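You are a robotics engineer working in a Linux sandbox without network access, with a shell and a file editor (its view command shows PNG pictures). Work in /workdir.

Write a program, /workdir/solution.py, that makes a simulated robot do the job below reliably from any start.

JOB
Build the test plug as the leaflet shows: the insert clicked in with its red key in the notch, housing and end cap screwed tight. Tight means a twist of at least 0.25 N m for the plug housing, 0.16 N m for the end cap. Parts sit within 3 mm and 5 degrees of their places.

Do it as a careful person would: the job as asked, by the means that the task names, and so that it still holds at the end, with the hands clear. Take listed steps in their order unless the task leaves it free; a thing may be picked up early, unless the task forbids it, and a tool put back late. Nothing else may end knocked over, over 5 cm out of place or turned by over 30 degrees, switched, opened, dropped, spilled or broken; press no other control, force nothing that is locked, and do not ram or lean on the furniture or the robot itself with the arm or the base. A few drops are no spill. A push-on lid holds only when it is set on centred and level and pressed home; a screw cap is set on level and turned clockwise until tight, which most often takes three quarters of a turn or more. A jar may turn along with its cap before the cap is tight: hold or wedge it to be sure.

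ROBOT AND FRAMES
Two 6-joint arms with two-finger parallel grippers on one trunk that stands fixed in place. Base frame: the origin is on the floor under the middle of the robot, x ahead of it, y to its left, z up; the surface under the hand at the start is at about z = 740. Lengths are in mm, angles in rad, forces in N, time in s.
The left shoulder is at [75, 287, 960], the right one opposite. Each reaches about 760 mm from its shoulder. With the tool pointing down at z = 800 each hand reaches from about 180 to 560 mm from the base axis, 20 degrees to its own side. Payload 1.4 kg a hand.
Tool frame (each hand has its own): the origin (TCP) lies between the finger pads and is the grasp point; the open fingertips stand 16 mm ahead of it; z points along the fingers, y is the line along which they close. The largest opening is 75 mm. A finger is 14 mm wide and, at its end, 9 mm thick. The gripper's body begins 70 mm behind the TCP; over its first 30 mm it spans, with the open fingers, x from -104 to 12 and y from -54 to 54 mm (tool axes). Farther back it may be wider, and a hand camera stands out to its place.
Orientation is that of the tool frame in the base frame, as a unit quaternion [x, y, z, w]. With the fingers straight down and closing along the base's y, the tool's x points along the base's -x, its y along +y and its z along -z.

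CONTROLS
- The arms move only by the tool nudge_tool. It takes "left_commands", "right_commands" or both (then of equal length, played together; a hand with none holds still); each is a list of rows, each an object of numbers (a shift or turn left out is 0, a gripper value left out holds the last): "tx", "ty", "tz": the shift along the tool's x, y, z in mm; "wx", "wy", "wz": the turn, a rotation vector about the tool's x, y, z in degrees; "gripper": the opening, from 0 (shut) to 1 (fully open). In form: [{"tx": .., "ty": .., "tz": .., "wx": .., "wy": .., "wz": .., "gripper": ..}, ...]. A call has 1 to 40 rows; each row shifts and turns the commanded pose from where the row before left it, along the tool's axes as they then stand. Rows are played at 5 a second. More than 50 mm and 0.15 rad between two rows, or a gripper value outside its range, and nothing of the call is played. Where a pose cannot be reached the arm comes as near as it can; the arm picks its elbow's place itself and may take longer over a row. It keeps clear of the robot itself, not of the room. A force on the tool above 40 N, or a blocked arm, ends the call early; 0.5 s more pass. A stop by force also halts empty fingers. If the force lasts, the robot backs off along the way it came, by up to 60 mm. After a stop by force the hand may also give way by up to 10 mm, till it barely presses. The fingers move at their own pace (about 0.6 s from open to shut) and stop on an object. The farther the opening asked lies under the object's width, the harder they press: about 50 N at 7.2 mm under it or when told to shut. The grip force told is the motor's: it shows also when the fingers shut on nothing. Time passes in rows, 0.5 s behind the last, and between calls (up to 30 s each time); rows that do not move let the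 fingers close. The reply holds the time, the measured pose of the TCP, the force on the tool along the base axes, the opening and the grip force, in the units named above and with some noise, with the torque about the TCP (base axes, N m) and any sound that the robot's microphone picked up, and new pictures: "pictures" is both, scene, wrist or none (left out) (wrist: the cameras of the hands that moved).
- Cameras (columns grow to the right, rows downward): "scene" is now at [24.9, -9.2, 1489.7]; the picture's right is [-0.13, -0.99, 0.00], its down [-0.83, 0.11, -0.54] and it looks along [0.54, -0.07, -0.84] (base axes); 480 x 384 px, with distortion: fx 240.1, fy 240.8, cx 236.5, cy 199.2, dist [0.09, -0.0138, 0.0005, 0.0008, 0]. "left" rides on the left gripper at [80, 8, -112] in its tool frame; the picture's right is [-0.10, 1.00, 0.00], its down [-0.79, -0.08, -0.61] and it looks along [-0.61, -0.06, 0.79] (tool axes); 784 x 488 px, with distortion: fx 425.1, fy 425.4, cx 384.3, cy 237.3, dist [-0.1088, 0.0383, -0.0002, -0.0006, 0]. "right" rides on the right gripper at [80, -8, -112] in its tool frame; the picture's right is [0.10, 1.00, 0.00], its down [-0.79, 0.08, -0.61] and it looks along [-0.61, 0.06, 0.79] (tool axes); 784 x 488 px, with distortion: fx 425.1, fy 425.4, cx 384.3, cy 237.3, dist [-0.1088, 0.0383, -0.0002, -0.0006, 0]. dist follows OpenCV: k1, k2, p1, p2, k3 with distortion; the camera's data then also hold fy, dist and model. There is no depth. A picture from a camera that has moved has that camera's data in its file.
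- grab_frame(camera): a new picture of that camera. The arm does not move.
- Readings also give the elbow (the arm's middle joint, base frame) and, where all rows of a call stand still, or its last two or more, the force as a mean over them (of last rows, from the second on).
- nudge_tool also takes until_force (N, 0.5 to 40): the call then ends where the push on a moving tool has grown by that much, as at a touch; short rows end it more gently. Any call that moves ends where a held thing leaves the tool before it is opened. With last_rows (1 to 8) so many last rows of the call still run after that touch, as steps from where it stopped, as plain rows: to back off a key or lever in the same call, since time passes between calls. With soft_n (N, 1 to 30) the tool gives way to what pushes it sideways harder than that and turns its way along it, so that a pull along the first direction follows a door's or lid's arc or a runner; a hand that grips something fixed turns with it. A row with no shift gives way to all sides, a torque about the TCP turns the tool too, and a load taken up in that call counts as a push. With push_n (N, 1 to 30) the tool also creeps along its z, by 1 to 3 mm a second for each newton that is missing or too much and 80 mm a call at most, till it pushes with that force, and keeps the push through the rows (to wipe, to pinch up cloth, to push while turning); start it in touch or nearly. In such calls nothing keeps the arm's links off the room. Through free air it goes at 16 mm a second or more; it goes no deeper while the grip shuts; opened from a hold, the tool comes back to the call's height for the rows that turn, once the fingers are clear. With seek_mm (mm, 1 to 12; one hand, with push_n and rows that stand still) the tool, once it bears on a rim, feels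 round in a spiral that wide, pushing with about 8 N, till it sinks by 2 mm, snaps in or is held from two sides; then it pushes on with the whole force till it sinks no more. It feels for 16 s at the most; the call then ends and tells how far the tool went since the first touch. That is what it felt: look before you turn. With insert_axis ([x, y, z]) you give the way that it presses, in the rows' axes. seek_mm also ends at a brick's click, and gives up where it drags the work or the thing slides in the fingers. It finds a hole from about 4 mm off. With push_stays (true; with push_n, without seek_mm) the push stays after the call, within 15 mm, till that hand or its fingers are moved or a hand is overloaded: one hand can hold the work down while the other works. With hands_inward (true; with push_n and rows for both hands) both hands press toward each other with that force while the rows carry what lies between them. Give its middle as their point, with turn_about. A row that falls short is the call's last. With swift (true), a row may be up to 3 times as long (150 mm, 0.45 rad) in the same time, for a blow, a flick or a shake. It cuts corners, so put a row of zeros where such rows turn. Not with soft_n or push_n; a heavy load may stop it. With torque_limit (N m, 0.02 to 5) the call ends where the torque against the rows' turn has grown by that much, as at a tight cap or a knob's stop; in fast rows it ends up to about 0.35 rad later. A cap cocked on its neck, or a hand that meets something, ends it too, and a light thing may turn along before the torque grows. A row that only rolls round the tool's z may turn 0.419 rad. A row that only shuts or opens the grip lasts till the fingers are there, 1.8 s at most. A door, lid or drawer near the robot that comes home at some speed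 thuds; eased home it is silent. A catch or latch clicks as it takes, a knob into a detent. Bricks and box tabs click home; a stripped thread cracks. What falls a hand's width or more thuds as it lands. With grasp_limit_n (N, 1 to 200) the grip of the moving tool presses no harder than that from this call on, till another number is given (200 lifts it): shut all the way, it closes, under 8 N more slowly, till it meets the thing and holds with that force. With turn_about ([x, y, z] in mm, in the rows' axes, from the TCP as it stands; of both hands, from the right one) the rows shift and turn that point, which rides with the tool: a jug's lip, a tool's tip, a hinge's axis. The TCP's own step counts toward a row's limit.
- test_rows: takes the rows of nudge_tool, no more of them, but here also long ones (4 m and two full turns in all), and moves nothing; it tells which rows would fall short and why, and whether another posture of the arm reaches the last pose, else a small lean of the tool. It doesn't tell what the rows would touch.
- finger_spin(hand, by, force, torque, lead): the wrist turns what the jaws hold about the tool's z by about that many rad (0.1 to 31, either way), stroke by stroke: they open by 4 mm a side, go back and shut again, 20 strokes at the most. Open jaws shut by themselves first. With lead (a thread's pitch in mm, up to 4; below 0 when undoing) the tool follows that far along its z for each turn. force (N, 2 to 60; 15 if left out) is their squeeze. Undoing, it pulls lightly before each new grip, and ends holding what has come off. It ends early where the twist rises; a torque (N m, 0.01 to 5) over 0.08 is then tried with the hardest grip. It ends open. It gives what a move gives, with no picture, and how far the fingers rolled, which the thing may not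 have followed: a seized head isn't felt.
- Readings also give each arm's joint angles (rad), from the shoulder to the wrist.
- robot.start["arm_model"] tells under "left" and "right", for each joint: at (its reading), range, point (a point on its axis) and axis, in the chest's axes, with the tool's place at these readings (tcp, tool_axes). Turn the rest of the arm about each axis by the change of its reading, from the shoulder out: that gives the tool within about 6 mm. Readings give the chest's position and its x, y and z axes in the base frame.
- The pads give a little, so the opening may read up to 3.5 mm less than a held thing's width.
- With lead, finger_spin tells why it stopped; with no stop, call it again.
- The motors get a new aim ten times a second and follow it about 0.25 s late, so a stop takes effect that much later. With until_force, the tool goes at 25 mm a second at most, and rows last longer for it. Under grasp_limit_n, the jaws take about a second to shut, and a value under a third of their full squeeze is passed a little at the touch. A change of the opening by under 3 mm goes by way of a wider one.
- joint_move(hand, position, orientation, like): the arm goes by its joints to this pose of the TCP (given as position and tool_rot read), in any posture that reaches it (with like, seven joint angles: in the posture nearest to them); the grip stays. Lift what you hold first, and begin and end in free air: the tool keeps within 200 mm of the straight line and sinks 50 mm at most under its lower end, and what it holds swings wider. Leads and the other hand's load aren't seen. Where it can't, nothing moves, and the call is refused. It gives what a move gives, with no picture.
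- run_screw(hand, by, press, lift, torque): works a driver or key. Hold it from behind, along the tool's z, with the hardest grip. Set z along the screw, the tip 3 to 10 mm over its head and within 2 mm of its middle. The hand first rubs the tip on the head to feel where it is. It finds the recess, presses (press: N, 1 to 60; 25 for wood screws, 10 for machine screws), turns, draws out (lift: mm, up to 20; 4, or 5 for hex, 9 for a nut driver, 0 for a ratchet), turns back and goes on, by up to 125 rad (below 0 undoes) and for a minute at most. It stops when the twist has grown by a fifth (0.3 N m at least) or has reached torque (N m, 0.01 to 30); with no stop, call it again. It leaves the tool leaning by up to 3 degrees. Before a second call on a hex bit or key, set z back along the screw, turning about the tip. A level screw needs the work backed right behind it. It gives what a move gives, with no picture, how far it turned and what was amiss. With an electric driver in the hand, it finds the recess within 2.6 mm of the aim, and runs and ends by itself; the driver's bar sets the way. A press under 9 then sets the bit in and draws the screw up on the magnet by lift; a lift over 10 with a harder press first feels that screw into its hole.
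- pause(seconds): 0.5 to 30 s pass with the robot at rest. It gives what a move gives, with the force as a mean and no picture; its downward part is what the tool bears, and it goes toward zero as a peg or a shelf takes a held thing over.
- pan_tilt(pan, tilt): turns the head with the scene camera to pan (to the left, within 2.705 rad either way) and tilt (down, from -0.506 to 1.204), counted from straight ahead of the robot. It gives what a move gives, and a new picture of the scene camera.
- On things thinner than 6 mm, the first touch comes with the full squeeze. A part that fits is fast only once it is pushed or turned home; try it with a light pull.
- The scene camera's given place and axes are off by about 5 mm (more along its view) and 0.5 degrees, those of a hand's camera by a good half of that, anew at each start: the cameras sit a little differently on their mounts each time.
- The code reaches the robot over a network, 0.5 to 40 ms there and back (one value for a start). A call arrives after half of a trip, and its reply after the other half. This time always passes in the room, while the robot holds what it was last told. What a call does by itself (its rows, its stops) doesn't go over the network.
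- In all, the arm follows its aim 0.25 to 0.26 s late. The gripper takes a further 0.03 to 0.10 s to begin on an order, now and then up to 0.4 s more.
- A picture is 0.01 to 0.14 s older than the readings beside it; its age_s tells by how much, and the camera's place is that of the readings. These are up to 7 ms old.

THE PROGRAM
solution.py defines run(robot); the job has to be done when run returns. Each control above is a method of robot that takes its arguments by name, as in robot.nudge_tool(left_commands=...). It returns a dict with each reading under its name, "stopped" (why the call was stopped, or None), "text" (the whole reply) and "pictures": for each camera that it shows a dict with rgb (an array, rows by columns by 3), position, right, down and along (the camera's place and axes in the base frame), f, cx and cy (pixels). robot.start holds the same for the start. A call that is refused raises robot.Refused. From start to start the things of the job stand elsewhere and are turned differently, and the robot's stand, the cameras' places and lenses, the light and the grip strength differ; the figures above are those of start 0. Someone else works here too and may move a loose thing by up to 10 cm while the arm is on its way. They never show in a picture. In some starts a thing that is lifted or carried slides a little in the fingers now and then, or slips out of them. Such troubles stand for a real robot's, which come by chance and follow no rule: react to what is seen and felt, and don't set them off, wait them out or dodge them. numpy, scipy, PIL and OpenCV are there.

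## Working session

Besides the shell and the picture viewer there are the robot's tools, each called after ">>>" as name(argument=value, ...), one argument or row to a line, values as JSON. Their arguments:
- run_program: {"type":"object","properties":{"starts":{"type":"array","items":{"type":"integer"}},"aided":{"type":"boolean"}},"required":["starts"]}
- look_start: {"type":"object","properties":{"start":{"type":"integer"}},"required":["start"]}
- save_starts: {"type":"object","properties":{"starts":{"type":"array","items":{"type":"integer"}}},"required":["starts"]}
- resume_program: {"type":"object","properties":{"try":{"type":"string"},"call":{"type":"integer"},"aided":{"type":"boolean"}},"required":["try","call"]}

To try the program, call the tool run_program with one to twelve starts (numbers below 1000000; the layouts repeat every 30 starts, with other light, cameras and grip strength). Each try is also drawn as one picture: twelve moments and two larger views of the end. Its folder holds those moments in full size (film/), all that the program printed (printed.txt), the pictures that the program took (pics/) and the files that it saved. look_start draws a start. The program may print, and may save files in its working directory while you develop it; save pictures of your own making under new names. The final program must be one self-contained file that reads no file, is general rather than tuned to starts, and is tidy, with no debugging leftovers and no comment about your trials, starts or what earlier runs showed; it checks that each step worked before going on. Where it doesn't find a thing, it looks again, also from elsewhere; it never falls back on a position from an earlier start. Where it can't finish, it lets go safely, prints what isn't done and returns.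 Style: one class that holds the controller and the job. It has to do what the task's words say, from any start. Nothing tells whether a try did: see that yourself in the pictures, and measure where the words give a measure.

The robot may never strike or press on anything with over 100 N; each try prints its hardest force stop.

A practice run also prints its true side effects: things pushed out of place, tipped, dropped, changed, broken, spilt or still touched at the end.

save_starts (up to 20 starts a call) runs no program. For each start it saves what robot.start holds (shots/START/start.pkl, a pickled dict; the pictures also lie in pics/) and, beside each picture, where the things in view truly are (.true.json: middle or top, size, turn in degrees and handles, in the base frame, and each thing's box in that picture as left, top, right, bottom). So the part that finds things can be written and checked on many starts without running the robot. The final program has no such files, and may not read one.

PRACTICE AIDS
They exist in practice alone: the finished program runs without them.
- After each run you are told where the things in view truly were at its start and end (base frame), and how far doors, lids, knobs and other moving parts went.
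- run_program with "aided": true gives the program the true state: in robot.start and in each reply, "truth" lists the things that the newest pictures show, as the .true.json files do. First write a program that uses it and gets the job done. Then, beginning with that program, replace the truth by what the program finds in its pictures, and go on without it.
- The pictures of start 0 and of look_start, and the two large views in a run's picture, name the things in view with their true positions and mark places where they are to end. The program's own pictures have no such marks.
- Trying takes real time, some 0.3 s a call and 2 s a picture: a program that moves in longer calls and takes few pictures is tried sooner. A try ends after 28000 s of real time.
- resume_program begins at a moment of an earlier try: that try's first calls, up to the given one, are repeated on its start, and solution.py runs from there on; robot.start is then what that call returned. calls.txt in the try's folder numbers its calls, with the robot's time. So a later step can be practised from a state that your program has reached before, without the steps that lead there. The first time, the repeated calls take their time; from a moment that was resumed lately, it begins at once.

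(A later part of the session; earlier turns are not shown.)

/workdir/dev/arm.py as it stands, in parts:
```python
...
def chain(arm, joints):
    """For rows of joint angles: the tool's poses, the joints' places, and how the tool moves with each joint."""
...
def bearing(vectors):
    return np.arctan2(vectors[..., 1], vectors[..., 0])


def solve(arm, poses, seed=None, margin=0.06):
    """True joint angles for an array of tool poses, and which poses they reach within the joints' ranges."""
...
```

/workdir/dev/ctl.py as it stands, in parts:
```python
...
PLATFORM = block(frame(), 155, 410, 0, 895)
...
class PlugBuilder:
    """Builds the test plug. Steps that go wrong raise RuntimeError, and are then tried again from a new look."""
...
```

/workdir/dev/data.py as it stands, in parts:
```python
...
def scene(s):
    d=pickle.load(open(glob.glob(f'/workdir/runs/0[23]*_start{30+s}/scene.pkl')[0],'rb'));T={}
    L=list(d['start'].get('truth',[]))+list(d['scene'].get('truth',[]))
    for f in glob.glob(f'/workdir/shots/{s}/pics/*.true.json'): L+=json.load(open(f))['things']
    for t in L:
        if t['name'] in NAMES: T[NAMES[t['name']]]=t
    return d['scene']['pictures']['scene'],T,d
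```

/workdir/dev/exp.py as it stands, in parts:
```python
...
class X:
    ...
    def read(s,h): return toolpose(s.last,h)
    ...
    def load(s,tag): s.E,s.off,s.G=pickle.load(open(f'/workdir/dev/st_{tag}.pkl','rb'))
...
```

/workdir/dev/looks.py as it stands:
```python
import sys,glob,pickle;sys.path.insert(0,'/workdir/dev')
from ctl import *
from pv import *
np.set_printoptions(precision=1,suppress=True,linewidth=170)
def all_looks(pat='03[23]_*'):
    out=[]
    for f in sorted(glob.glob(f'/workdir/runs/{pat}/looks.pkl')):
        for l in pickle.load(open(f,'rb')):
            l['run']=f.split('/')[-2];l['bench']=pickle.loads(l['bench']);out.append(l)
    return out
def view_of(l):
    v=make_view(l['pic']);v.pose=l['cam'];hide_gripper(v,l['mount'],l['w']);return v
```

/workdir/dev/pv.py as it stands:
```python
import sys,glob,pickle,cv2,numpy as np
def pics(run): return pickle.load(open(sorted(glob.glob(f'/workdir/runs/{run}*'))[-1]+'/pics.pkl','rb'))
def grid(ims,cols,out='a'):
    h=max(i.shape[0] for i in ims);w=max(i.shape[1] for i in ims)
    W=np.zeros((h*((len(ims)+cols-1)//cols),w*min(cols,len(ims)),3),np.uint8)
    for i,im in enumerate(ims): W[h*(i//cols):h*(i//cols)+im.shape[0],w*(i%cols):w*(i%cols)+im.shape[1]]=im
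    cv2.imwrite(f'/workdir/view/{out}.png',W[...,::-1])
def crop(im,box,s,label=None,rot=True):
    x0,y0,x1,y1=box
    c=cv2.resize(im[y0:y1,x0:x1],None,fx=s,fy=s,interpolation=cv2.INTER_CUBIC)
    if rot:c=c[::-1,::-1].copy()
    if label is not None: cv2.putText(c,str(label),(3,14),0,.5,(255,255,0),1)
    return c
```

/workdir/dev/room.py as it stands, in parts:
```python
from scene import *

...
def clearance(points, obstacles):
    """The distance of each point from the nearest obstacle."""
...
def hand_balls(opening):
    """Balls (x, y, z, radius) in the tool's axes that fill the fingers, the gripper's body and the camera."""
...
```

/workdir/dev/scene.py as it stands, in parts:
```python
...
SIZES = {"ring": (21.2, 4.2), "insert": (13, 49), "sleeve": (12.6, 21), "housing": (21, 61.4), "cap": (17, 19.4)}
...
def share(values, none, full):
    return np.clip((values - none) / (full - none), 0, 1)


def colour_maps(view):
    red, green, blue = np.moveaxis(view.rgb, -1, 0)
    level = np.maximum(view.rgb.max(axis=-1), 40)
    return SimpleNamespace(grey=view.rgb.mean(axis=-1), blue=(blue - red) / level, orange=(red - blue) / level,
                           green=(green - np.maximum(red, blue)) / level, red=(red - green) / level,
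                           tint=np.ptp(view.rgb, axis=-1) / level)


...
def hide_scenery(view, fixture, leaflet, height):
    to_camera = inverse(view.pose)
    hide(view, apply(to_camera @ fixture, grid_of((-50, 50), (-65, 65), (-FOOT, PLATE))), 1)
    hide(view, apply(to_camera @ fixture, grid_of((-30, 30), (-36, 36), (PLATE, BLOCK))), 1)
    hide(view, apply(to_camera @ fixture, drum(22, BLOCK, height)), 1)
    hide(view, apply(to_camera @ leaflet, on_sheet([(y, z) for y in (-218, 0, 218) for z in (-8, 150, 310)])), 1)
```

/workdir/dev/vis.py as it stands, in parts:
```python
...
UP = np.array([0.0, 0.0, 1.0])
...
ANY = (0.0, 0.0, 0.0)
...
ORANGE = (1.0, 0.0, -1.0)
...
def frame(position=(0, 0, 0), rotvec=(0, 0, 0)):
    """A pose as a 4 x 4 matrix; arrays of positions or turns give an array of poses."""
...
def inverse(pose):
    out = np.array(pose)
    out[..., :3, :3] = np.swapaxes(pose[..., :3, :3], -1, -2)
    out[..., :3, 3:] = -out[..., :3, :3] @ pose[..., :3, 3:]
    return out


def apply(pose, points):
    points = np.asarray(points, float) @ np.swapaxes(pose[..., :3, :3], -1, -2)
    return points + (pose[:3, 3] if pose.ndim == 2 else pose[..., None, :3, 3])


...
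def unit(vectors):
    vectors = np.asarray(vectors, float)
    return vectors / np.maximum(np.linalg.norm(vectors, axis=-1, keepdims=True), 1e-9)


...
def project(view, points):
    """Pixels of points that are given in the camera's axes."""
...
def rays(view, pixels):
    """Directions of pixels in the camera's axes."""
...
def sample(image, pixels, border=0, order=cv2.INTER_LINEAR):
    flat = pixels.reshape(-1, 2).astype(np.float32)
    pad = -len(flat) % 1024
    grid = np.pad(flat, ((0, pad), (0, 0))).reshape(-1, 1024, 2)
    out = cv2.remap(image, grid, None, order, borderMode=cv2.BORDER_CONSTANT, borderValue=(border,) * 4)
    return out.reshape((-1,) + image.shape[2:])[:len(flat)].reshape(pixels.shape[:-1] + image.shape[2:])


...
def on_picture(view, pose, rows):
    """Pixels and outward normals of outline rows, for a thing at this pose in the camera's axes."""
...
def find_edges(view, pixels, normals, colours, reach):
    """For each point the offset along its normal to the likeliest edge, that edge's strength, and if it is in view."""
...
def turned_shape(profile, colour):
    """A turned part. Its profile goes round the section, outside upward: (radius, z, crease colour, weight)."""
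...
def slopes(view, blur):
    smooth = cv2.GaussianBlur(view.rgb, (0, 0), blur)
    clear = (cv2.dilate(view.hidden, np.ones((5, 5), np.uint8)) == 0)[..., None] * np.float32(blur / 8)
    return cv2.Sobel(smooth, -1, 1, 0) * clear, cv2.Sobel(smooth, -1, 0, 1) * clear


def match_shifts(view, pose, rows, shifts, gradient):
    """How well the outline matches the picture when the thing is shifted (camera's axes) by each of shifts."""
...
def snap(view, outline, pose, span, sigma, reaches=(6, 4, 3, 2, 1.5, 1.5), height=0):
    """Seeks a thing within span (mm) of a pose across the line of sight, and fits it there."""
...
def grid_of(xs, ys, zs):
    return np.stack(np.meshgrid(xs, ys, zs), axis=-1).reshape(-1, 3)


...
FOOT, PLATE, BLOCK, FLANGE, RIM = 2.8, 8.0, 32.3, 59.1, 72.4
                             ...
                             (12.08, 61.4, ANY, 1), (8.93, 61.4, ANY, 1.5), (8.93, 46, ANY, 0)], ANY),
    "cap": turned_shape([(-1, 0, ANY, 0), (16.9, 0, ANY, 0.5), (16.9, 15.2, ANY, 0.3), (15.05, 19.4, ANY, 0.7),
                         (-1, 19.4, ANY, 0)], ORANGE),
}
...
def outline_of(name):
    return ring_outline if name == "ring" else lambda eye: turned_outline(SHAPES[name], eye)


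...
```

View /workdir/view/a.png

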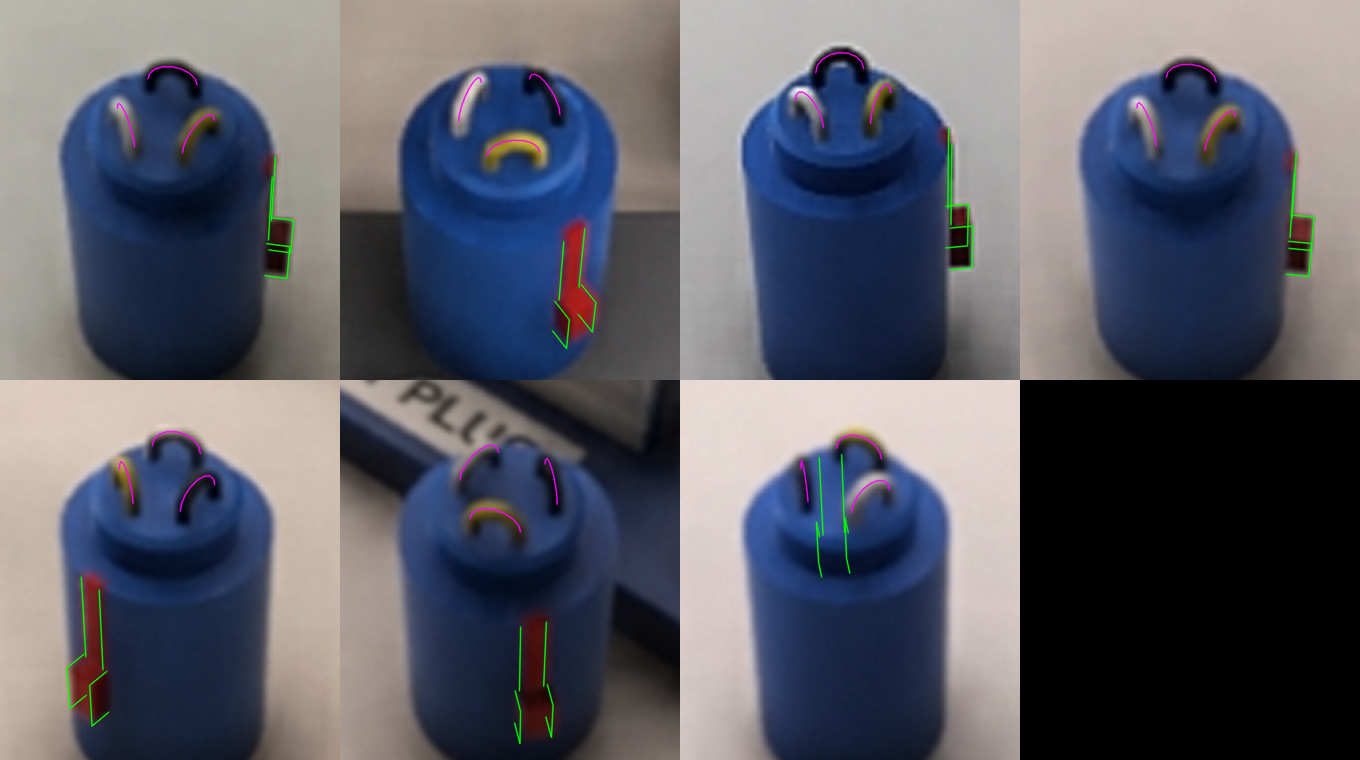

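```bash
cd /workdir && cat > dev/near.py <<'EOF'
from scene import *


def find_spin(view, pose):
    """Turns the insert's pose (camera's axes) about its axis till the key and the wire loops lie on their colours."""
    maps, arc = colour_maps(view), np.linspace(-0.3, np.pi + 0.3, 11)
    loop = np.stack([5 + 0 * arc, 3 * np.cos(arc), 45.5 + 3 * np.sin(arc)], axis=1)
    yellow, black, white = (apply(frame(rotvec=np.radians(angle) * UP), loop) for angle in (-30, 90, 210))
    key = np.vstack([grid_of([13.3], (-0.8, 0, 0.8), range(25, 38, 2)), grid_of((14, 15.5), (-1.2, 1.2), (17, 20, 22.5))])
    poses = pose @ frame(rotvec=np.radians(np.arange(0, 360, 0.5))[:, None] * UP)
    eyes, rating = inverse(poses)[:, :3, 3], 0
    for image, points, weight in ((share(maps.red, 0, 0.7), key, 2 * share(unit(eyes * (1, 1, 0))[:, 0], -0.5, -0.1)),
                                  (share(maps.orange - np.abs(maps.red), 0.05, 0.5), yellow, 1),
                                  (share(maps.blue, 0.6, 0.1), np.vstack([black, white]), 0.7)):
        image = cv2.GaussianBlur(image * (view.hidden == 0), (0, 0), 1.3)
        rating = rating + weight * sample(image, project(view, apply(poses, points))).mean(axis=1)
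    return poses[rating.argmax()]


def resting_poses(name):
    """The ways in which a part can rest on a level surface: standing, leaning on a low edge, lying, upside down."""
    radius, height = SIZES[name]
    leans = [(0, 1), (0.25, 6)] + ([] if name == "ring" else [(np.pi / 2, 24)]) + [(np.pi, 1)] * (name in ("cap", "housing"))
    return [frame(UP * (radius * np.sin(lean) + height / 2 * abs(np.cos(lean))), UP * heading)
            @ frame(rotvec=(0, lean, 0)) @ frame(-height / 2 * UP)
            for lean, count in leans for heading in np.arange(count) * 2 * np.pi / count]


def refit(view, name, pose, span, shift, lean):
    """Fits a part near a pose (base frame) that is known to within a shift (mm) and a lean (rad)."""
    result = snap(view, outline_of(name), inverse(view.pose) @ pose, span, (shift, shift, shift, lean, lean, 1e-3),
                  height=SIZES[name][1] / 2)
    result.pose = view.pose @ (find_spin(view, result.pose) if name == "insert" else result.pose)
    return result


def recognise(view, name, place, span):
    """The best fit of a part that rests, in any way, within span (mm) of a place on the bench."""
    outline, to_camera, gradient = outline_of(name), inverse(view.pose), slopes(view, 4)
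    steps = np.arange(-span, span + 0.1, 2.5)
    shifts, found = grid_of(steps, steps, [0]), []
    for resting in resting_poses(name):
        pose = frame(place) @ resting
        rows = outline(apply(inverse(pose), view.pose[:3, 3]))
        ratings = match_shifts(view, to_camera @ pose, rows, shifts @ to_camera[:3, :3].T, gradient)
        found.append((ratings.max(), frame(shifts[ratings.argmax()]) @ pose))
    likely = found[:1] + sorted(found[1:], key=lambda pair: -pair[0])[:4]
    fits = [refit(view, name, pose, 4, 10, 0.1) for _, pose in likely]
    return max(fits, key=lambda result: result.score * min(1, 0.3 + result.share))
EOF
sed -i 's/^from scene import \*/from near import */' dev/room.py
cat > dev/tnear.py <<'EOF'
from looks import *
from shape import draw
import time
L=all_looks();ims=[]
for i,l in enumerate(L):
    v=view_of(l);b=l['bench'];hide_scenery(v,b.fixture,b.leaflet,RIM);n=l['name'];t0=time.time()
    place=l['guess'][:3,3]+UP*(9*(n=='ring'))
    s='%d %s %s'%(i,l['run'][9:],n)
    for m in ([n] if n not in('sleeve','housing') else ['housing','sleeve']):
        r=recognise(v,m,place,35);t=l['truth'].get(m);c=apply(r.pose,SIZES[m][1]/2*UP)
        s+=' | %s %.2f %.2f tilt %.0f z %.0f'%(m[0],r.score,r.share,np.degrees(np.arccos(r.pose[2,2])),c[2]-740)
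        if t and np.linalg.norm(np.array(t['centre'])[:2]-place[:2])<55:
            s+=' T(%s) d %s'%(t['tilt'],np.round(c-t['centre']))
            if m=='insert' and t['tilt']<40: s+=' spin %.1f'%((np.degrees(bearing(r.pose[:3,0]))-t['yaw']+90+180)%360-180)
    print(s,'%.1fs'%(time.time()-t0))
EOF
python3 dev/tnear.py
```

```text
0 0 ring | r 0.63 1.00 tilt 1 z 16 T(0) d [-3. -9. -1.] 0.7s
1 0 cap | c 0.83 1.00 tilt 177 z 4 T(0) d [-8. -8. -6.] 1.9s
2 0 insert | i 0.21 0.89 tilt 90 z 12 3.1s
3 0 housing | h 0.80 1.00 tilt 0 z 29 T(0) d [-8. -4. -2.] | s 0.37 1.00 tilt 93 z 11 4.1s
4 0 sleeve | h 0.42 0.99 tilt 89 z 19 | s 0.70 1.00 tilt 0 z 9 T(0) d [-6. -6. -2.] 4.0s
5 12 ring | r 0.70 1.00 tilt 3 z 14 T(0) d [ 8.  0. -3.] 0.6s
6 12 cap | c 0.85 1.00 tilt 1 z 8 T(0) d [ 8.  1. -2.] 2.0s
7 12 insert | i 0.82 1.00 tilt 0 z 20 T(0) d [ 7.  2. -5.] spin -2.5 2.7s
8 12 housing | h 0.84 1.00 tilt 0 z 36 T(0) d [ 9.  0. -1.] | s 0.57 1.00 tilt 13 z 18 4.0s
9 12 sleeve | h 0.59 0.97 tilt 87 z 20 | s 0.80 1.00 tilt 0 z 11 T(0) d [8. 3. 0.] 4.1s
10 61 ring | r 0.71 1.00 tilt 1 z 16 T(0) d [-9. -5. -1.] 0.7s
11 61 cap | c 0.80 1.00 tilt 16 z 11 T(16) d [-10.  -6.  -4.] 1.8s
12 61 insert | i 0.71 1.00 tilt 0 z 23 T(0) d [-4.  1. -2.] spin 0.0 2.5s
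13 61 housing | h 0.33 1.00 tilt 14 z 35 | s 0.22 1.00 tilt 94 z 12 3.9s
14 61 sleeve | h 0.30 0.79 tilt 16 z 40 | s 0.27 0.51 tilt 2 z 11 T(0) d [-32. -31.   0.] 4.2s
15 62 ring | r 0.59 1.00 tilt 1 z 16 T(0) d [-0.  0. -1.] 0.6s
16 62 cap | c 0.80 1.00 tilt 177 z 5 T(0) d [-1. -1. -5.] 1.6s
17 62 insert | i 0.21 1.00 tilt 91 z 12 2.5s
18 62 housing | h 0.75 1.00 tilt 1 z 27 T(0) d [-3. -2. -4.] | s 0.51 1.00 tilt 97 z 16 3.8s
19 62 sleeve | h 0.40 0.73 tilt 91 z 16 | s 0.42 0.84 tilt 90 z 15 T(0) d [-1. -9.  4.] 3.5s
20 63 ring | r 0.75 1.00 tilt 0 z 17 T(0) d [ 5. -4. -0.] 0.6s
21 63 cap | c 0.22 1.00 tilt 87 z 14 1.4s
22 63 insert | i 0.74 1.00 tilt 0 z 31 T(0) d [ 4. -1. -0.] spin 1.0 2.8s
23 63 housing | h 0.73 1.00 tilt 9 z 34 T(9) d [ 7. -1. -0.] | s 0.48 1.00 tilt 94 z 11 4.2s
24 63 sleeve | h 0.48 0.96 tilt 88 z 23 | s 0.75 1.00 tilt 0 z 10 T(0) d [ 5.  1. -1.] 4.2s
25 65 ring | r 0.08 0.56 tilt 14 z 23 T(0) d [-30.  -2.   6.] 0.7s
26 65 cap | c 0.81 1.00 tilt 177 z 5 T(0) d [ -3. -12.  -5.] 1.7s
27 65 insert | i 0.79 1.00 tilt 1 z 23 T(0) d [ 6. -7. -2.] spin -2.0 2.6s
28 65 housing | h 0.77 1.00 tilt 1 z 30 T(0) d [ 1. -3. -1.] | s 0.39 1.00 tilt 93 z 10 4.6s
29 65 sleeve | h 0.36 0.85 tilt 92 z 15 | s 0.70 1.00 tilt 1 z 17 T(0) d [  4. -15.  -0.] 4.3s
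30 68 ring | r 0.79 1.00 tilt 0 z 18 T(0) d [-0.  8.  1.] 0.6s
31 68 cap | c 0.80 1.00 tilt 1 z 7 T(0) d [-4. 12. -3.] 1.5s
32 68 insert | i 0.62 1.00 tilt 90 z 14 T(90) d [1. 2. 1.] 2.4s
33 68 housing | h 0.83 1.00 tilt 0 z 29 T(0) d [ 4. 10. -2.] | s 0.58 1.00 tilt 15 z 13 T(21) d [ 2.  4. -2.] 4.0s
34 68 sleeve | h 0.44 0.91 tilt 93 z 20 | s 0.50 1.00 tilt 86 z 9 T(21) d [ 2.  7. -6.] 4.0s
35 69 ring | r 0.66 1.00 tilt 4 z 12 T(0) d [-5. -7. -5.] 0.5s
36 69 cap | c 0.81 0.97 tilt 1 z 9 T(0) d [-4. -4. -1.] 1.4s
37 69 insert | i 0.78 1.00 tilt 89 z 13 T(90) d [-7. -9.  1.] 2.3s
38 69 housing | h 0.77 1.00 tilt 1 z 32 T(0) d [-2. -3.  1.] | s 0.58 1.00 tilt 89 z 20 3.0s
39 69 sleeve | h 0.53 1.00 tilt 87 z 25 | s 0.81 1.00 tilt 1 z 16 T(0) d [-5. -8. -1.] 3.4s
40 70 ring | r 0.63 1.00 tilt 4 z 13 T(0) d [-3. -1. -4.] 0.4s
41 70 cap | c 0.80 1.00 tilt 1 z 8 T(0) d [ 1. -1. -2.] 1.3s
42 70 insert | i 0.71 1.00 tilt 0 z 23 T(0) d [ 0.  1. -2.] spin 0.0 2.3s
43 70 housing | h 0.41 1.00 tilt 89 z 22 | s 0.76 1.00 tilt 1 z 9 T(0) d [-3.  2. -2.] 4.1s
44 70 sleeve | h 0.46 0.76 tilt 89 z 21 T(13) d [  6.   3. -14.] | s 0.45 0.78 tilt 92 z 11 3.4s
45 71 ring | r 0.75 1.00 tilt 1 z 19 T(0) d [11.  9.  2.] 0.6s
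46 71 cap | c 0.63 1.00 tilt 175 z 16 T(17) d [9. 2. 1.] 1.3s
47 71 insert | i 0.76 1.00 tilt 1 z 21 T(0) d [ 7. 10. -4.] spin 2.5 2.3s
48 71 housing | h 0.84 1.00 tilt 1 z 34 T(0) d [ 2.  8. -3.] | s 0.54 1.00 tilt 12 z 17 3.6s
49 71 sleeve | h 0.64 0.80 tilt 90 z 22 | s 0.77 1.00 tilt 1 z 14 T(0) d [ 9. 10.  3.] 4.5s
50 79 ring | r 0.00 0.00 tilt 0 z 17 T(0) d [-37. -25.   0.] 0.6s
51 79 cap | c 0.85 1.00 tilt 1 z 9 T(0) d [ 1.  9. -1.] 1.5s
52 79 insert | i 0.63 0.63 tilt 13 z 27 T(0) d [-8. 10.  2.] spin 0.2 2.4s
53 79 housing | h 0.87 1.00 tilt 15 z 35 T(15) d [-1. 17. -0.] | s 0.41 1.00 tilt 14 z 13 4.6s
54 79 sleeve | h 0.45 1.00 tilt 93 z 25 | s 0.82 1.00 tilt 1 z 18 T(0) d [-3. 21.  1.] 4.9s
55 82 ring | r 0.69 1.00 tilt 0 z 17 T(0) d [  1. -10.  -0.] 0.6s
56 82 cap | c 0.86 0.74 tilt 177 z 8 T(0) d [ 0. -8. -2.] 1.7s
57 82 insert | i 0.55 0.77 tilt 95 z 9 T(90) d [ -0. -13.  -4.] 3.4s
58 82 housing | h 0.82 1.00 tilt 0 z 30 T(0) d [-1. -8. -1.] | s 0.50 1.00 tilt 19 z 14 4.3s
59 82 sleeve | h 0.39 1.00 tilt 2 z 31 | s 0.72 1.00 tilt 1 z 14 T(0) d [-2. -1.  3.] 3.9s
```

```bash
cd /workdir && cat > /tmp/a.py <<'EOF'
import sys;sys.path.insert(0,'/workdir/dev')
from looks import *
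L=all_looks();ims=[]
for i in map(int,sys.argv[1:]):
    l=L[i];v=view_of(l);b=l['bench'];hide_scenery(v,b.fixture,b.leaflet,RIM)
    im=l['pic']['rgb'].copy();im[v.hidden>0]=im[v.hidden>0]*.6+[70,0,70]
    p=project(v,apply(inverse(v.pose),l['guess'][:3,3]));cv2.drawMarker(im,tuple(int(a) for a in p),(255,255,0),0,9)
    ims.append(crop(im,(130,20,640,400),1,i))
grid(ims,3)
EOF
rm -f view/a.png; python3 /tmp/a.py 25 50 19 34 44 14 13 57 49
```

```text
(no output)
```

View /workdir/view/a.png

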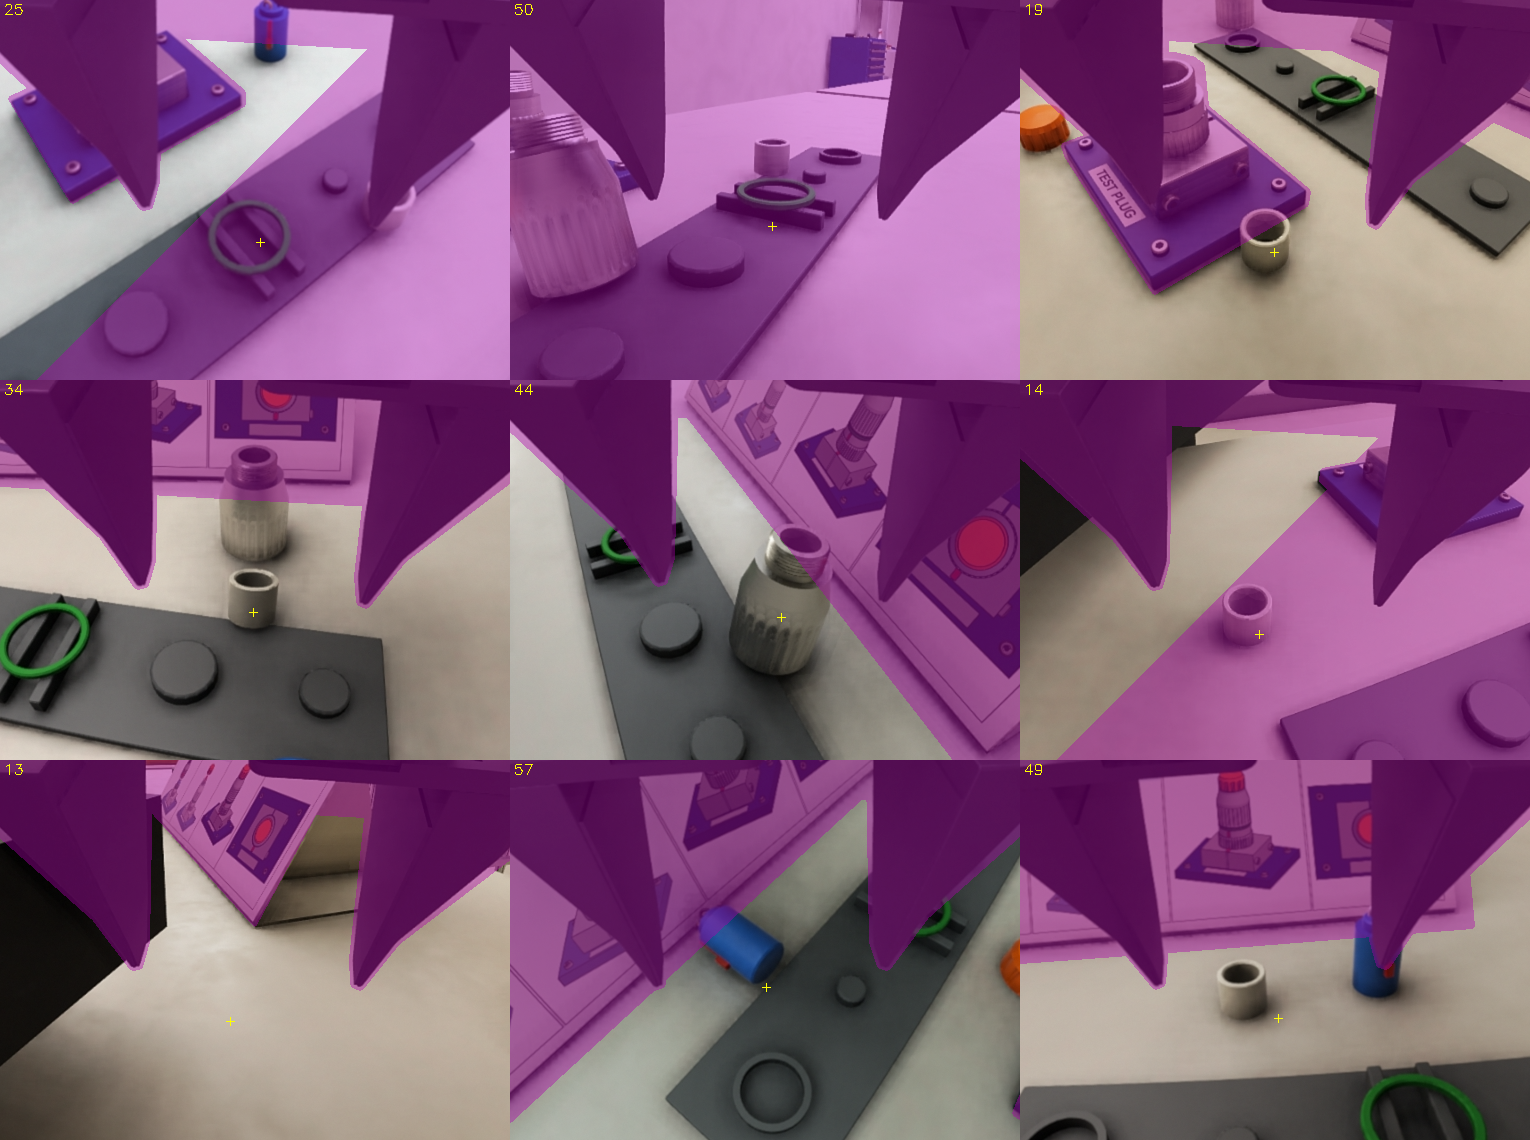

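```bash
cd /workdir && python3 - <<'EOF'
import re
s=open('dev/near.py').read()
a=s.index('def resting_poses');b=s.index('def refit')
s=s[:a]+'''def resting_poses(name):
    """The ways in which a part can rest, in groups: standing, leaning on a low edge, lying, upside down."""
    radius, height = SIZES[name]
    leans = [(0, 1), (0.28, 8)] + [(np.pi / 2, 24)] * (name != "ring") + [(np.pi, 1)] * (name in ("cap", "housing"))
    return [frame(UP * (radius * np.sin(lean) + height / 2 * abs(np.cos(lean))), np.arange(count)[:, None] * 2 * np.pi / count * UP)
            @ frame(rotvec=(0, lean, 0)) @ frame(-height / 2 * UP) for lean, count in leans]


'''+s[b:]
a=s.index('def recognise')
s=s[:a]+'''def recognise(view, name, place, span):
    """The best fit of a part that rests, in any way, within span (mm) of a place on the bench."""
    outline, to_camera, gradient = outline_of(name), inverse(view.pose), slopes(view, 4)
    steps = np.arange(-span, span + 0.1, 2.5)
    shifts, fits = grid_of(steps, steps, [0]), []
    for group in resting_poses(name):
        found = []
        for pose in frame(place) @ group:
            rows = outline(apply(inverse(pose), view.pose[:3, 3]))
            ratings = match_shifts(view, to_camera @ pose, rows, shifts @ to_camera[:3, :3].T, gradient)
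            found.append((ratings.max(), frame(shifts[ratings.argmax()]) @ pose))
        fits += [refit(view, name, pose, 4, 10, 0.1) for _, pose in sorted(found, key=lambda pair: -pair[0])[:2]]
    for result in fits:
        result.score *= min(1, 0.3 + result.share) * (1 if result.pose[2, 2] > 0.8 else 0.9)
    return max(fits, key=lambda result: result.score)
'''
open('dev/near.py','w').write(s)
s=open('dev/vis.py').read()
s=s.replace('''"cap": turned_shape([(-1, 0, ANY, 0), (16.9, 0, ANY, 0.5), (16.9, 15.2, ANY, 0.3), (15.05, 19.4, ANY, 0.7),
                         (-1, 19.4, ANY, 0)], ORANGE),''','''"cap": turned_shape([(12.5, 0, ANY, 1), (16.9, 0, ANY, 0.5), (16.9, 15.2, ANY, 0.3), (15.05, 19.4, ANY, 0.7),
                         (-1, 19.4, ANY, 0), (-1, 15, ANY, 0), (12.5, 15, ANY, 0)], ORANGE),''')
open('dev/vis.py','w').write(s)
s=open('dev/tnear.py').read()
s=s.replace("hide_scenery(v,b.fixture,b.leaflet,RIM);","").replace("s='%d %s %s'%(i,l['run'][9:],n)","s='%d'%i").replace("s+=' T(%s) d %s'%(t['tilt'],np.round(c-t['centre']))","s+=' T%s/%.0f'%(t['tilt'],np.linalg.norm(c-t['centre']))").replace("print(s,'%.1fs'%(time.time()-t0))","print(s,end=' ;; ' if i%5<4 else '\\n')").replace("' | %s %.2f %.2f tilt %.0f z %.0f'%(m[0],r.score,r.share,np.degrees(np.arccos(r.pose[2,2])),c[2]-740)","' %s %.2f t%.0f'%(m[0],r.score,np.degrees(np.arccos(r.pose[2,2])))")
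open('dev/tnear.py','w').write(s)
EOF
cat > /tmp/b.py <<'EOF'
import sys;sys.path.insert(0,'/workdir/dev')
from looks import *
L=all_looks();rng=np.random.default_rng(0);R={'housing':[],'sleeve':[]}
for i,l in enumerate(L):
    v=view_of(l)
    for k in range(30):
        d=rays(v,[rng.uniform(280,490),rng.uniform(80,250)])@v.pose[:3,:3].T;p=v.pose[:3,3]+d*(740-v.pose[2,3])/d[2]
        if all(np.linalg.norm(np.array(l['truth'][n]['centre'])[:2]-p[:2])>85 for n in('housing','sleeve') if n in l['truth']) and np.linalg.norm(p-v.pose[:3,3])<300: break
    else: continue
    for n in R:
        r=recognise(v,n,p,30);R[n].append((round(float(r.score),2),i,int(np.degrees(np.arccos(r.pose[2,2])))))
for n in R: print(n,len(R[n]),sorted(R[n])[::-1][:8])
EOF
python3 /tmp/b.py > /tmp/b.txt & python3 dev/tnear.py; wait; cat /tmp/b.txt
```

```text
0 r 0.63 t1 T0/9 ;; 1 c 0.83 t1 T0/11 ;; 2 i 0.20 t2 ;; 3 h 0.80 t0 T0/9 s 0.39 t20 ;; 4 h 0.37 t4 s 0.70 t0 T0/8
5 r 0.70 t3 T0/9 ;; 6 c 0.85 t1 T0/8 ;; 7 i 0.82 t0 T0/9 spin -2.5 ;; 8 h 0.84 t0 T0/9 s 0.51 t13 ;; 9 h 0.37 t4 s 0.80 t0 T0/9
10 r 0.71 t1 T0/10 ;; 11 c 0.70 t14 T16/13 ;; 12 i 0.71 t0 T0/5 spin 0.0 ;; 13 h 0.33 t18 s 0.23 t16 ;; 14 h 0.44 t4 s 0.75 t0 T0/9
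15 r 0.59 t1 T0/1 ;; 16 c 0.76 t1 T0/3 ;; 17 i 0.19 t91 ;; 18 h 0.75 t1 T0/6 s 0.50 t17 ;; 19 h 0.40 t86 s 0.80 t0 T0/2
20 r 0.75 t0 T0/7 ;; 21 c 0.22 t88 ;; 22 i 0.74 t0 T0/4 spin 1.0 ;; 23 h 0.69 t10 T9/7 s 0.43 t94 ;; 24 h 0.38 t93 s 0.75 t0 T0/5
25 r 0.63 t1 T0/10 ;; 26 c 0.80 t1 T0/13 ;; 27 i 0.79 t1 T0/9 spin -2.0 ;; 28 h 0.77 t1 T0/3 s 0.35 t93 ;; 29 h 0.34 t17 s 0.70 t1 T0/16
30 r 0.79 t0 T0/8 ;; 31 c 0.80 t1 T0/12 ;; 32 i 0.48 t89 T90/19 ;; 33 h 0.83 t0 T0/11 s 0.48 t11 T21/10 ;; 34 h 0.53 t9 s 0.39 t92 T21/44
35 r 0.66 t4 T0/10 ;; 36 c 0.84 t1 T0/6 ;; 37 i 0.71 t89 T90/11 ;; 38 h 0.77 t1 T0/4 s 0.51 t90 ;; 39 h 0.48 t87 s 0.81 t1 T0/9
40 r 0.63 t4 T0/5 ;; 41 c 0.81 t1 T0/3 ;; 42 i 0.71 t0 T0/2 spin 0.0 ;; 43 h 0.37 t3 s 0.76 t1 T0/4 ;; 44 h 0.80 t12 T13/3 s 0.61 t11
45 r 0.75 t1 T0/14 ;; 46 c 0.70 t17 T17/10 ;; 47 i 0.76 t1 T0/13 spin 2.5 ;; 48 h 0.84 t1 T0/9 s 0.51 t9 ;; 49 h 0.62 t25 s 0.77 t1 T0/14
50 r 0.73 t1 T0/21 ;; 51 c 0.84 t1 T0/9 ;; 52 i 0.67 t1 T0/10 spin 2.0 ;; 53 h 0.87 t15 T15/17 s 0.40 t92 ;; 54 h 0.40 t93 s 0.82 t1 T0/21
55 r 0.69 t0 T0/10 ;; 56 c 0.80 t1 T0/8 ;; 57 i 0.61 t90 T90/7 ;; 58 h 0.82 t0 T0/8 s 0.48 t19 ;; 59 h 0.39 t2 s 0.72 t1 T0/4
housing 49 [(0.57, 57, 92), (0.57, 17, 16), (0.56, 51, 95), (0.55, 38, 8), (0.53, 47, 90), (0.53, 3, 27), (0.52, 36, 96), (0.5, 2, 90)]
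sleeve 49 [(0.55, 47, 0), (0.53, 27, 98), (0.49, 29, 25), (0.47, 57, 88), (0.47, 42, 87), (0.47, 9, 93), (0.45, 37, 1), (0.45, 23, 10)]
```

```bash
cd /workdir && python3 - <<'EOF'
s=open('dev/near.py').read()
a=s.index('def recognise')
s=s[:a]+'''def recognise(view, name, place, span):
    """The best fit of a part that rests, in any way, within span (mm) of a place on the bench."""
    outline, to_camera, blurred, sharp = outline_of(name), inverse(view.pose), slopes(view, 4), slopes(view, 1.7)
    steps, fine_steps = np.arange(-span, span + 0.1, 2.5), np.arange(-2, 2.1, 1.0)
    coarse, fine, fits = grid_of(steps, steps, [0]), grid_of(fine_steps, fine_steps, [0]), []
    for group in resting_poses(name):
        found = []
        for pose in frame(place) @ group:
            rows = outline(apply(inverse(pose), view.pose[:3, 3]))
            ratings = match_shifts(view, to_camera @ pose, rows[::2], coarse @ to_camera[:3, :3].T, blurred)
            shifts = (coarse[np.argsort(ratings)[-12:], None] + fine).reshape(-1, 3)
            ratings = match_shifts(view, to_camera @ pose, rows, shifts @ to_camera[:3, :3].T, sharp)
            found.append((ratings.max(), frame(shifts[ratings.argmax()]) @ pose))
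        fits += [refit(view, name, pose, 3, 8, 0.1) for _, pose in sorted(found, key=lambda pair: -pair[0])[:3]]
    global FITS;FITS=fits
    for result in fits:
        result.score *= min(1, 0.3 + result.share) * (1 if result.pose[2, 2] > 0.8 else 0.9)
    return max(fits, key=lambda result: result.score)
'''
open('dev/near.py','w').write(s)
EOF
cat > /tmp/b.py <<'EOF'
import sys;sys.path.insert(0,'/workdir/dev')
from looks import *
import near
L=all_looks();rng=np.random.default_rng(0);out=[];half=int(sys.argv[1])
for i,l in enumerate(L):
    if i%2!=half: continue
    v=view_of(l);n=l['name'];jobs=[(m,l['guess'][:3,3]+UP*(9*(n=='ring'))) for m in([n] if n not in('sleeve','housing') else ['housing','sleeve'])]
    for k in range(30):
        d=rays(v,[rng.uniform(280,490),rng.uniform(80,250)])@v.pose[:3,:3].T;p=v.pose[:3,3]+d*(740-v.pose[2,3])/d[2]
        if all(np.linalg.norm(np.array(l['truth'][n]['centre'])[:2]-p[:2])>85 for n in('housing','sleeve') if n in l['truth']) and np.linalg.norm(p-v.pose[:3,3])<300: jobs+=[('housing',p),('sleeve',p)];break
    for m,p in jobs:
        recognise(v,m,p,32);out.append((i,m,p,near.FITS))
pickle.dump(out,open(f'/tmp/fits{half}.pkl','wb'))
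EOF
cat > /tmp/c.py <<'EOF'
import sys;sys.path.insert(0,'/workdir/dev')
from looks import *
L=all_looks();out=sum((pickle.load(open(f'/tmp/fits{h}.pkl','rb')) for h in(0,1)),[]);V=[view_of(l) for l in L];S=[slopes(v,1.2) for v in V]
def measures(i,m,r):
    v=V[i];M=inverse(v.pose)@r.pose;rows=outline_of(m)(inverse(M)[:3,3]);px,nr=on_picture(v,M,rows);off,st,sh=find_edges(v,px,nr,rows[:,9:12],1.5);w=rows[:,12]*sh;w=w/max(w.sum(),1e-6)
    return [r.score]+[w@(st/(st+k)*np.exp(-.5*(off/s)**2)) for k,s in((2,.5),(5,.9),(5,.5),(10,.7))]+[match_shifts(v,M,rows,np.zeros((1,3)),S[i])[0]]
T={};F={}
for i,m,p,fits in out:
    t=L[i]['truth'].get(m);good=[];bad=[]
    for r in fits:
        c=apply(r.pose,SIZES[m][1]/2*UP);tl=np.degrees(np.arccos(r.pose[2,2]))
        near_=t and np.linalg.norm(c-t['centre'])<30
        if near_ and abs(tl-t['tilt'])<6: good.append(measures(i,m,r))
        elif not near_ or abs(tl-t['tilt'])>40: bad.append(measures(i,m,r)+[i,tl])
    if t and np.linalg.norm(np.array(t['centre'])[:2]-p[:2])<40:
        if good: T.setdefault(m,[]).append(list(np.max(good,0))+[i])
        else: print('missed',i,m)
    F.setdefault(m,[]).extend(bad)
np.set_printoptions(precision=2)
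for m in T:
    t=np.array(T[m]);f=np.array(F[m]);print(m,'true min',t[:,:6].min(0),t[t[:,:6].argmin(0),6],'med',np.median(t[:,:6],0))
    for nm,k in(('up',f[:,7]<40),('lying',f[:,7]>40)):
        if k.any(): print('     false',nm,f[k,:6].max(0),f[k][f[k,:6].argmax(0),6])
EOF
time (python3 /tmp/b.py 0 & python3 /tmp/b.py 1; wait); python3 /tmp/c.py
```

```text
ring true min [0.57 0.45 0.48 0.38 0.35 0.57] [50. 15. 50. 15. 15. 50.] med [0.67 0.59 0.57 0.5  0.43 0.78]
real	3m20.782s
user	6m25.517s
sys	0m8.963s
Traceback (most recent call last):
  File "/tmp/c.py", line 22, in <module>
    for nm,k in(('up',f[:,7]<40),('lying',f[:,7]>40)):
                      ~^^^^^
IndexError: too many indices for array: array is 1-dimensional, but 2 were indexed
```

```bash
cd /workdir && sed -i 's/f=np.array(F\[m\])/f=np.array(F[m]).reshape(-1,8)/' /tmp/c.py && python3 /tmp/c.py
```

```text
ring true min [0.57 0.45 0.48 0.38 0.35 0.57] [50. 15. 50. 15. 15. 50.] med [0.67 0.59 0.57 0.5  0.43 0.78]
sleeve true min [0.7  0.59 0.6  0.51 0.47 0.57] [4. 4. 4. 4. 4. 4.] med [0.77 0.68 0.69 0.61 0.57 0.67]
     false up [0.61 0.45 0.53 0.41 0.42 0.7 ] [58. 58. 44. 44. 44. 48.]
     false lying [0.65 0.61 0.66 0.57 0.56 0.68] [19. 19. 39. 39. 39. 39.]
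cap true min [0.7  0.61 0.59 0.52 0.46 0.73] [46. 46. 46. 46. 46. 46.] med [0.8  0.71 0.71 0.62 0.59 0.78]
     false up [0.17 0.12 0.12 0.09 0.08 0.1 ] [21. 21. 21. 21. 21. 21.]
     false lying [0.59 0.57 0.57 0.5  0.45 0.69] [31.  6. 31.  6.  6. 56.]
housing true min [0.69 0.6  0.58 0.51 0.44 0.55] [23. 23. 23. 23. 23. 23.] med [0.8  0.75 0.72 0.66 0.61 0.69]
     false up [0.63 0.58 0.56 0.53 0.48 0.5 ] [49. 49. 49. 49. 49. 49.]
     false lying [0.64 0.7  0.68 0.65 0.6  0.57] [35. 33. 33. 33. 33. 33.]
insert true min [0.56 0.55 0.51 0.46 0.39 0.44] [32. 32. 32. 32. 32. 52.] med [0.71 0.65 0.62 0.56 0.48 0.54]
     false up [0.46 0.34 0.38 0.29 0.28 0.52] [57. 57. 37. 37. 37. 57.]
     false lying [0.53 0.47 0.5  0.42 0.4  0.45] [27. 27. 27. 27. 27. 27.]
```

```bash
cd /workdir
cat > /tmp/a.py <<'EOF'
import sys;sys.path.insert(0,'/workdir/dev')
from looks import *
L=all_looks();l=L[14];T=l['cam']@inverse(l['mount']);print(T[:3],l['h'])
d=pickle.load(open('/workdir/shots/1/start.pkl','rb'));b=PlugBuilder(SimpleNamespace(start=d));a=b.arms[l['h']]
q,ok=solve(a,T[None]);print(q,ok,chain(a,q)[1]);B=hand_balls(75);c=clearance(np.float32(apply(T,B[:,:3])),[PLATFORM])-B[:,3];print(c.min(),B[c.argmin()],apply(T,B[c.argmin(),:3]))
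EOF
python3 /tmp/a.py; sed -n 26,30p runs/033_start61/calls.txt | cut -c1-250; ls runs/033_start61/film
```

```text
[[   0.3   -1.    -0.   259.6]
 [  -0.9   -0.3    0.2 -247. ]
 [  -0.2   -0.    -1.   830. ]] right
[[ 0.3 -0.1  2.5  0.7  1.3 -1.5]] [ True] [[[  60.3 -300.2  919.2]
  [  79.4 -294.5  960.1]
  [  56.7 -301.2 1223. ]
  [ 253.2 -243.3 1075.9]
  [ 292.9 -231.6 1002.8]
  [ 253.6 -235.   967.5]]]
39.00092697143555 [-94.  44. -80.  14.] [ 196.3 -187.9  928.3]
26 64.4 s grab_frame
27 68.0 s nudge_tool
28 70.8 s nudge_tool
29 70.8 s grab_frame
30 75.2 s nudge_tool
00_0s.png
01_6s.png
02_6s.png
03_15s.png
04_21s.png
05_31s.png
06_39s.png
07_52s.png
08_52s.png
09_64s.png
10_71s.png
11_75s.png
```

View /workdir/runs/033_start61/film.png

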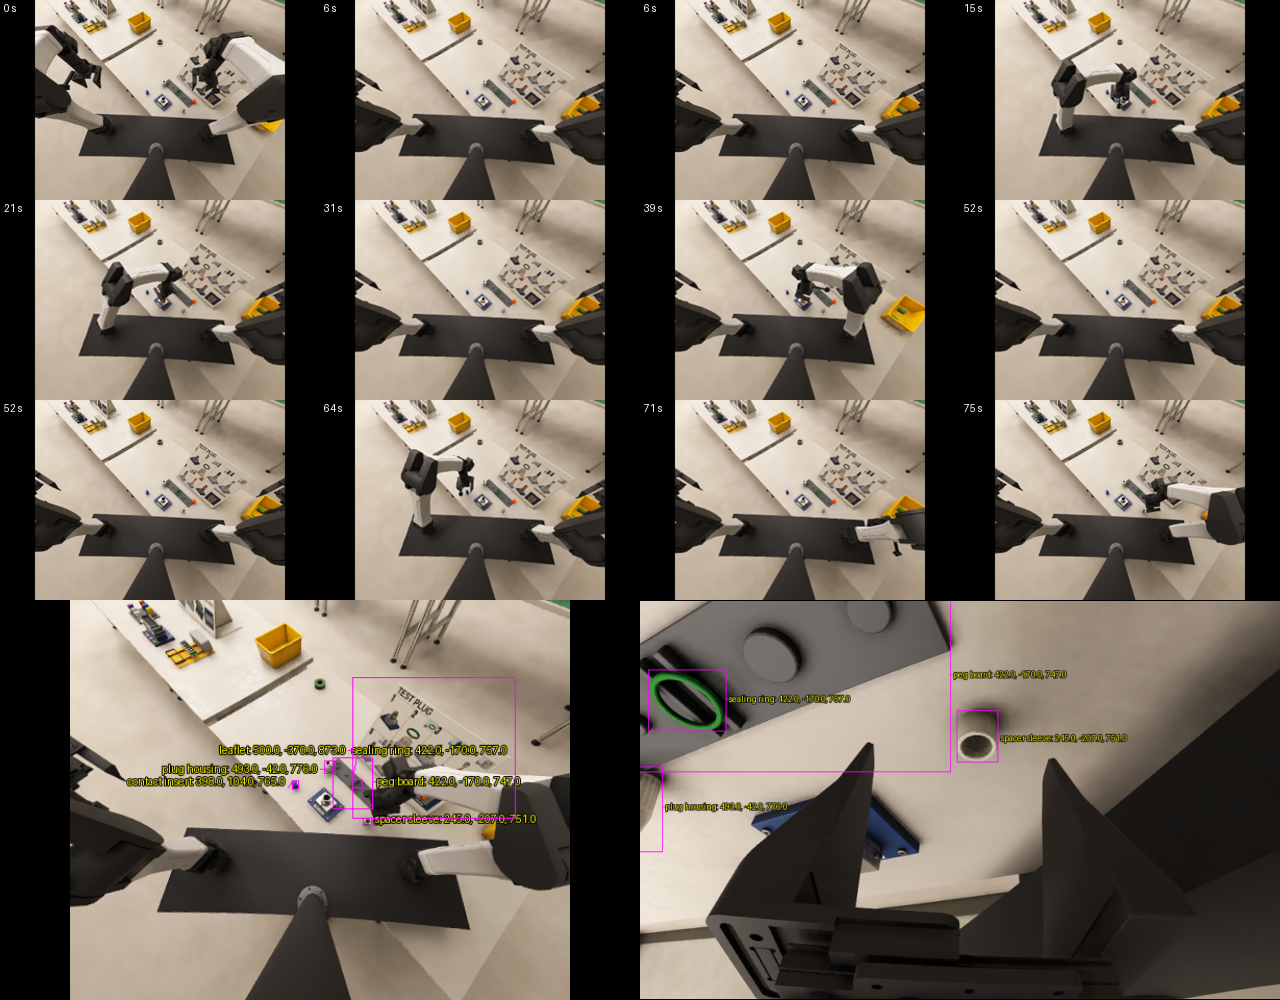

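```bash
cd /workdir && cat dev/data.py && cat > /tmp/a.py <<'EOF'
import sys;sys.path.insert(0,'/workdir/dev')
from looks import *
from data import *
S=pickle.load(open('dev/scenes.pkl','rb'))
for s in range(30):
    pic,T=scene(s);B,F,Lf,K=S[s]
    print(s,'F',np.int32(apply(inverse(B),F[:3,3])[:2]),' '.join('%s%s'%(n[0],np.int32(apply(inverse(B),np.array(T[n]['centre'],float))[:2])) for n in('insert','sleeve','housing','cap') if n in T))
EOF
python3 /tmp/a.py
```

```text
import sys,pickle,glob,json;sys.path.insert(0,'/workdir/dev')
from arm import *
np.set_printoptions(precision=2,suppress=True,linewidth=150)
NAMES={'sealing ring':'ring','spacer sleeve':'sleeve','contact insert':'insert','plug housing':'housing','end cap':'cap','peg board':'board','leaflet':'leaflet'}
def scene(s):
    d=pickle.load(open(glob.glob(f'/workdir/runs/0[23]*_start{30+s}/scene.pkl')[0],'rb'));T={}
    L=list(d['start'].get('truth',[]))+list(d['scene'].get('truth',[]))
    for f in glob.glob(f'/workdir/shots/{s}/pics/*.true.json'): L+=json.load(open(f))['things']
    for t in L:
        if t['name'] in NAMES: T[NAMES[t['name']]]=t
    return d['scene']['pictures']['scene'],T,dTraceback (most recent call last):
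  File "/tmp/a.py", line 6, in <module>
    pic,T=scene(s);B,F,Lf,K=S[s]
    ^^^^^
ValueError: too many values to unpack (expected 2)
```

```bash
cd /workdir && sed -i 's/pic,T=scene(s)/pic,T,_=scene(s)/' /tmp/a.py && python3 /tmp/a.py
```

```text
0 F [156  -4] i[  91 -118] s[143 139] h[ 99 242] c[ 12 274]
1 F [168 -13] i[ 225 -157] s[ 93 163] h[  53 -131] c[-37 155]
2 F [138  -1] i[ 48 278] s[126  68] h[ -41 -203] c[ 190 -108]
3 F [161 -12] i[ 29 -72] s[174  89] h[  69 -126] c[-21 170]
4 F [138   0] i[ -21 -107] s[ 30 227] h[ 118 -251] c[107 118]
5 F [140   0] i[ 128 -108] s[-24 -60] h[154 142] c[-59 162]
6 F [140  -1] i[ 103 -244] s[130 171] h[ 139 -132] c[104 249]
7 F [138  -3] i[-84   7] s[  -4 -297] h[66 88] c[-79  78]
8 F [ 124 -104] i[ 59 116] s[-47  85] h[-109   77] c[  92 -280]
9 F [170 -16] i[  1 201] s[-23  47] h[  31 -240] c[100   6]
10 F [150  -1] i[ 107 -146] s[114 181] h[-55  95] c[   2 -199]
11 F [106 -50] i[-103    7] s[-93 -67] h[33 92] c[ 23 160]
12 F [160 -26] i[ 152 -161] s[ 84 -96] h[ 40 145] c[105  70]
13 F [131  27] i[200  23] s[55 11] h[  -7 -256] c[ 29 164]
14 F [162  21] i[ 106 -220] s[-56 240] h[232 -77] c[  96 -125]
15 F [136 -35] i[  14 -217] s[ -48 -203] h[ 118 -179] c[-51 141]
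16 F [139  -1] i[  89 -181] s[ 95 122] h[ 173 -106] c[ 28 127]
17 F [141  -1] i[ 64 -66] s[-72 -44] h[146  93] c[ -19 -220]
18 F [140  -1] i[204 -70] s[102 -95] h[  1 261] c[-80 176]
19 F [154  43] i[221  76] s[ 26 -70] h[39 93] c[133 158]
20 F [110  10] i[ -45 -144] s[-26 237] h[109 127] c[  77 -196]
21 F [163 -11] i[ 82 -49] s[ 73 205] h[129  81] c[27 43]
22 F [138   0] i[-65 -78] s[ 102 -174] h[ 80 301] c[73 11]
23 F [139  -3] i[ 121 -134] s[ 21 198] h[-74 169] c[-12 -73]
24 F [138  -2] i[  52 -127] s[  60 -251] h[117 -92] c[121 205]
25 F [138   0] i[152  76] s[ 83 166] h[-60  88] c[124 256]
26 F [138  -4] i[-23 133] s[  13 -234] h[ 110 -247] c[160  95]
27 F [134 -54] i[  18 -219] s[ 161 -157] h[-82  80] c[  11 -161]
28 F [186  42] i[89 99] s[ 78 169] h[208 162] c[-22 -77]
29 F [140   0] i[155 129] s[  80 -142] h[ -72 -134] c[131 -73]
```

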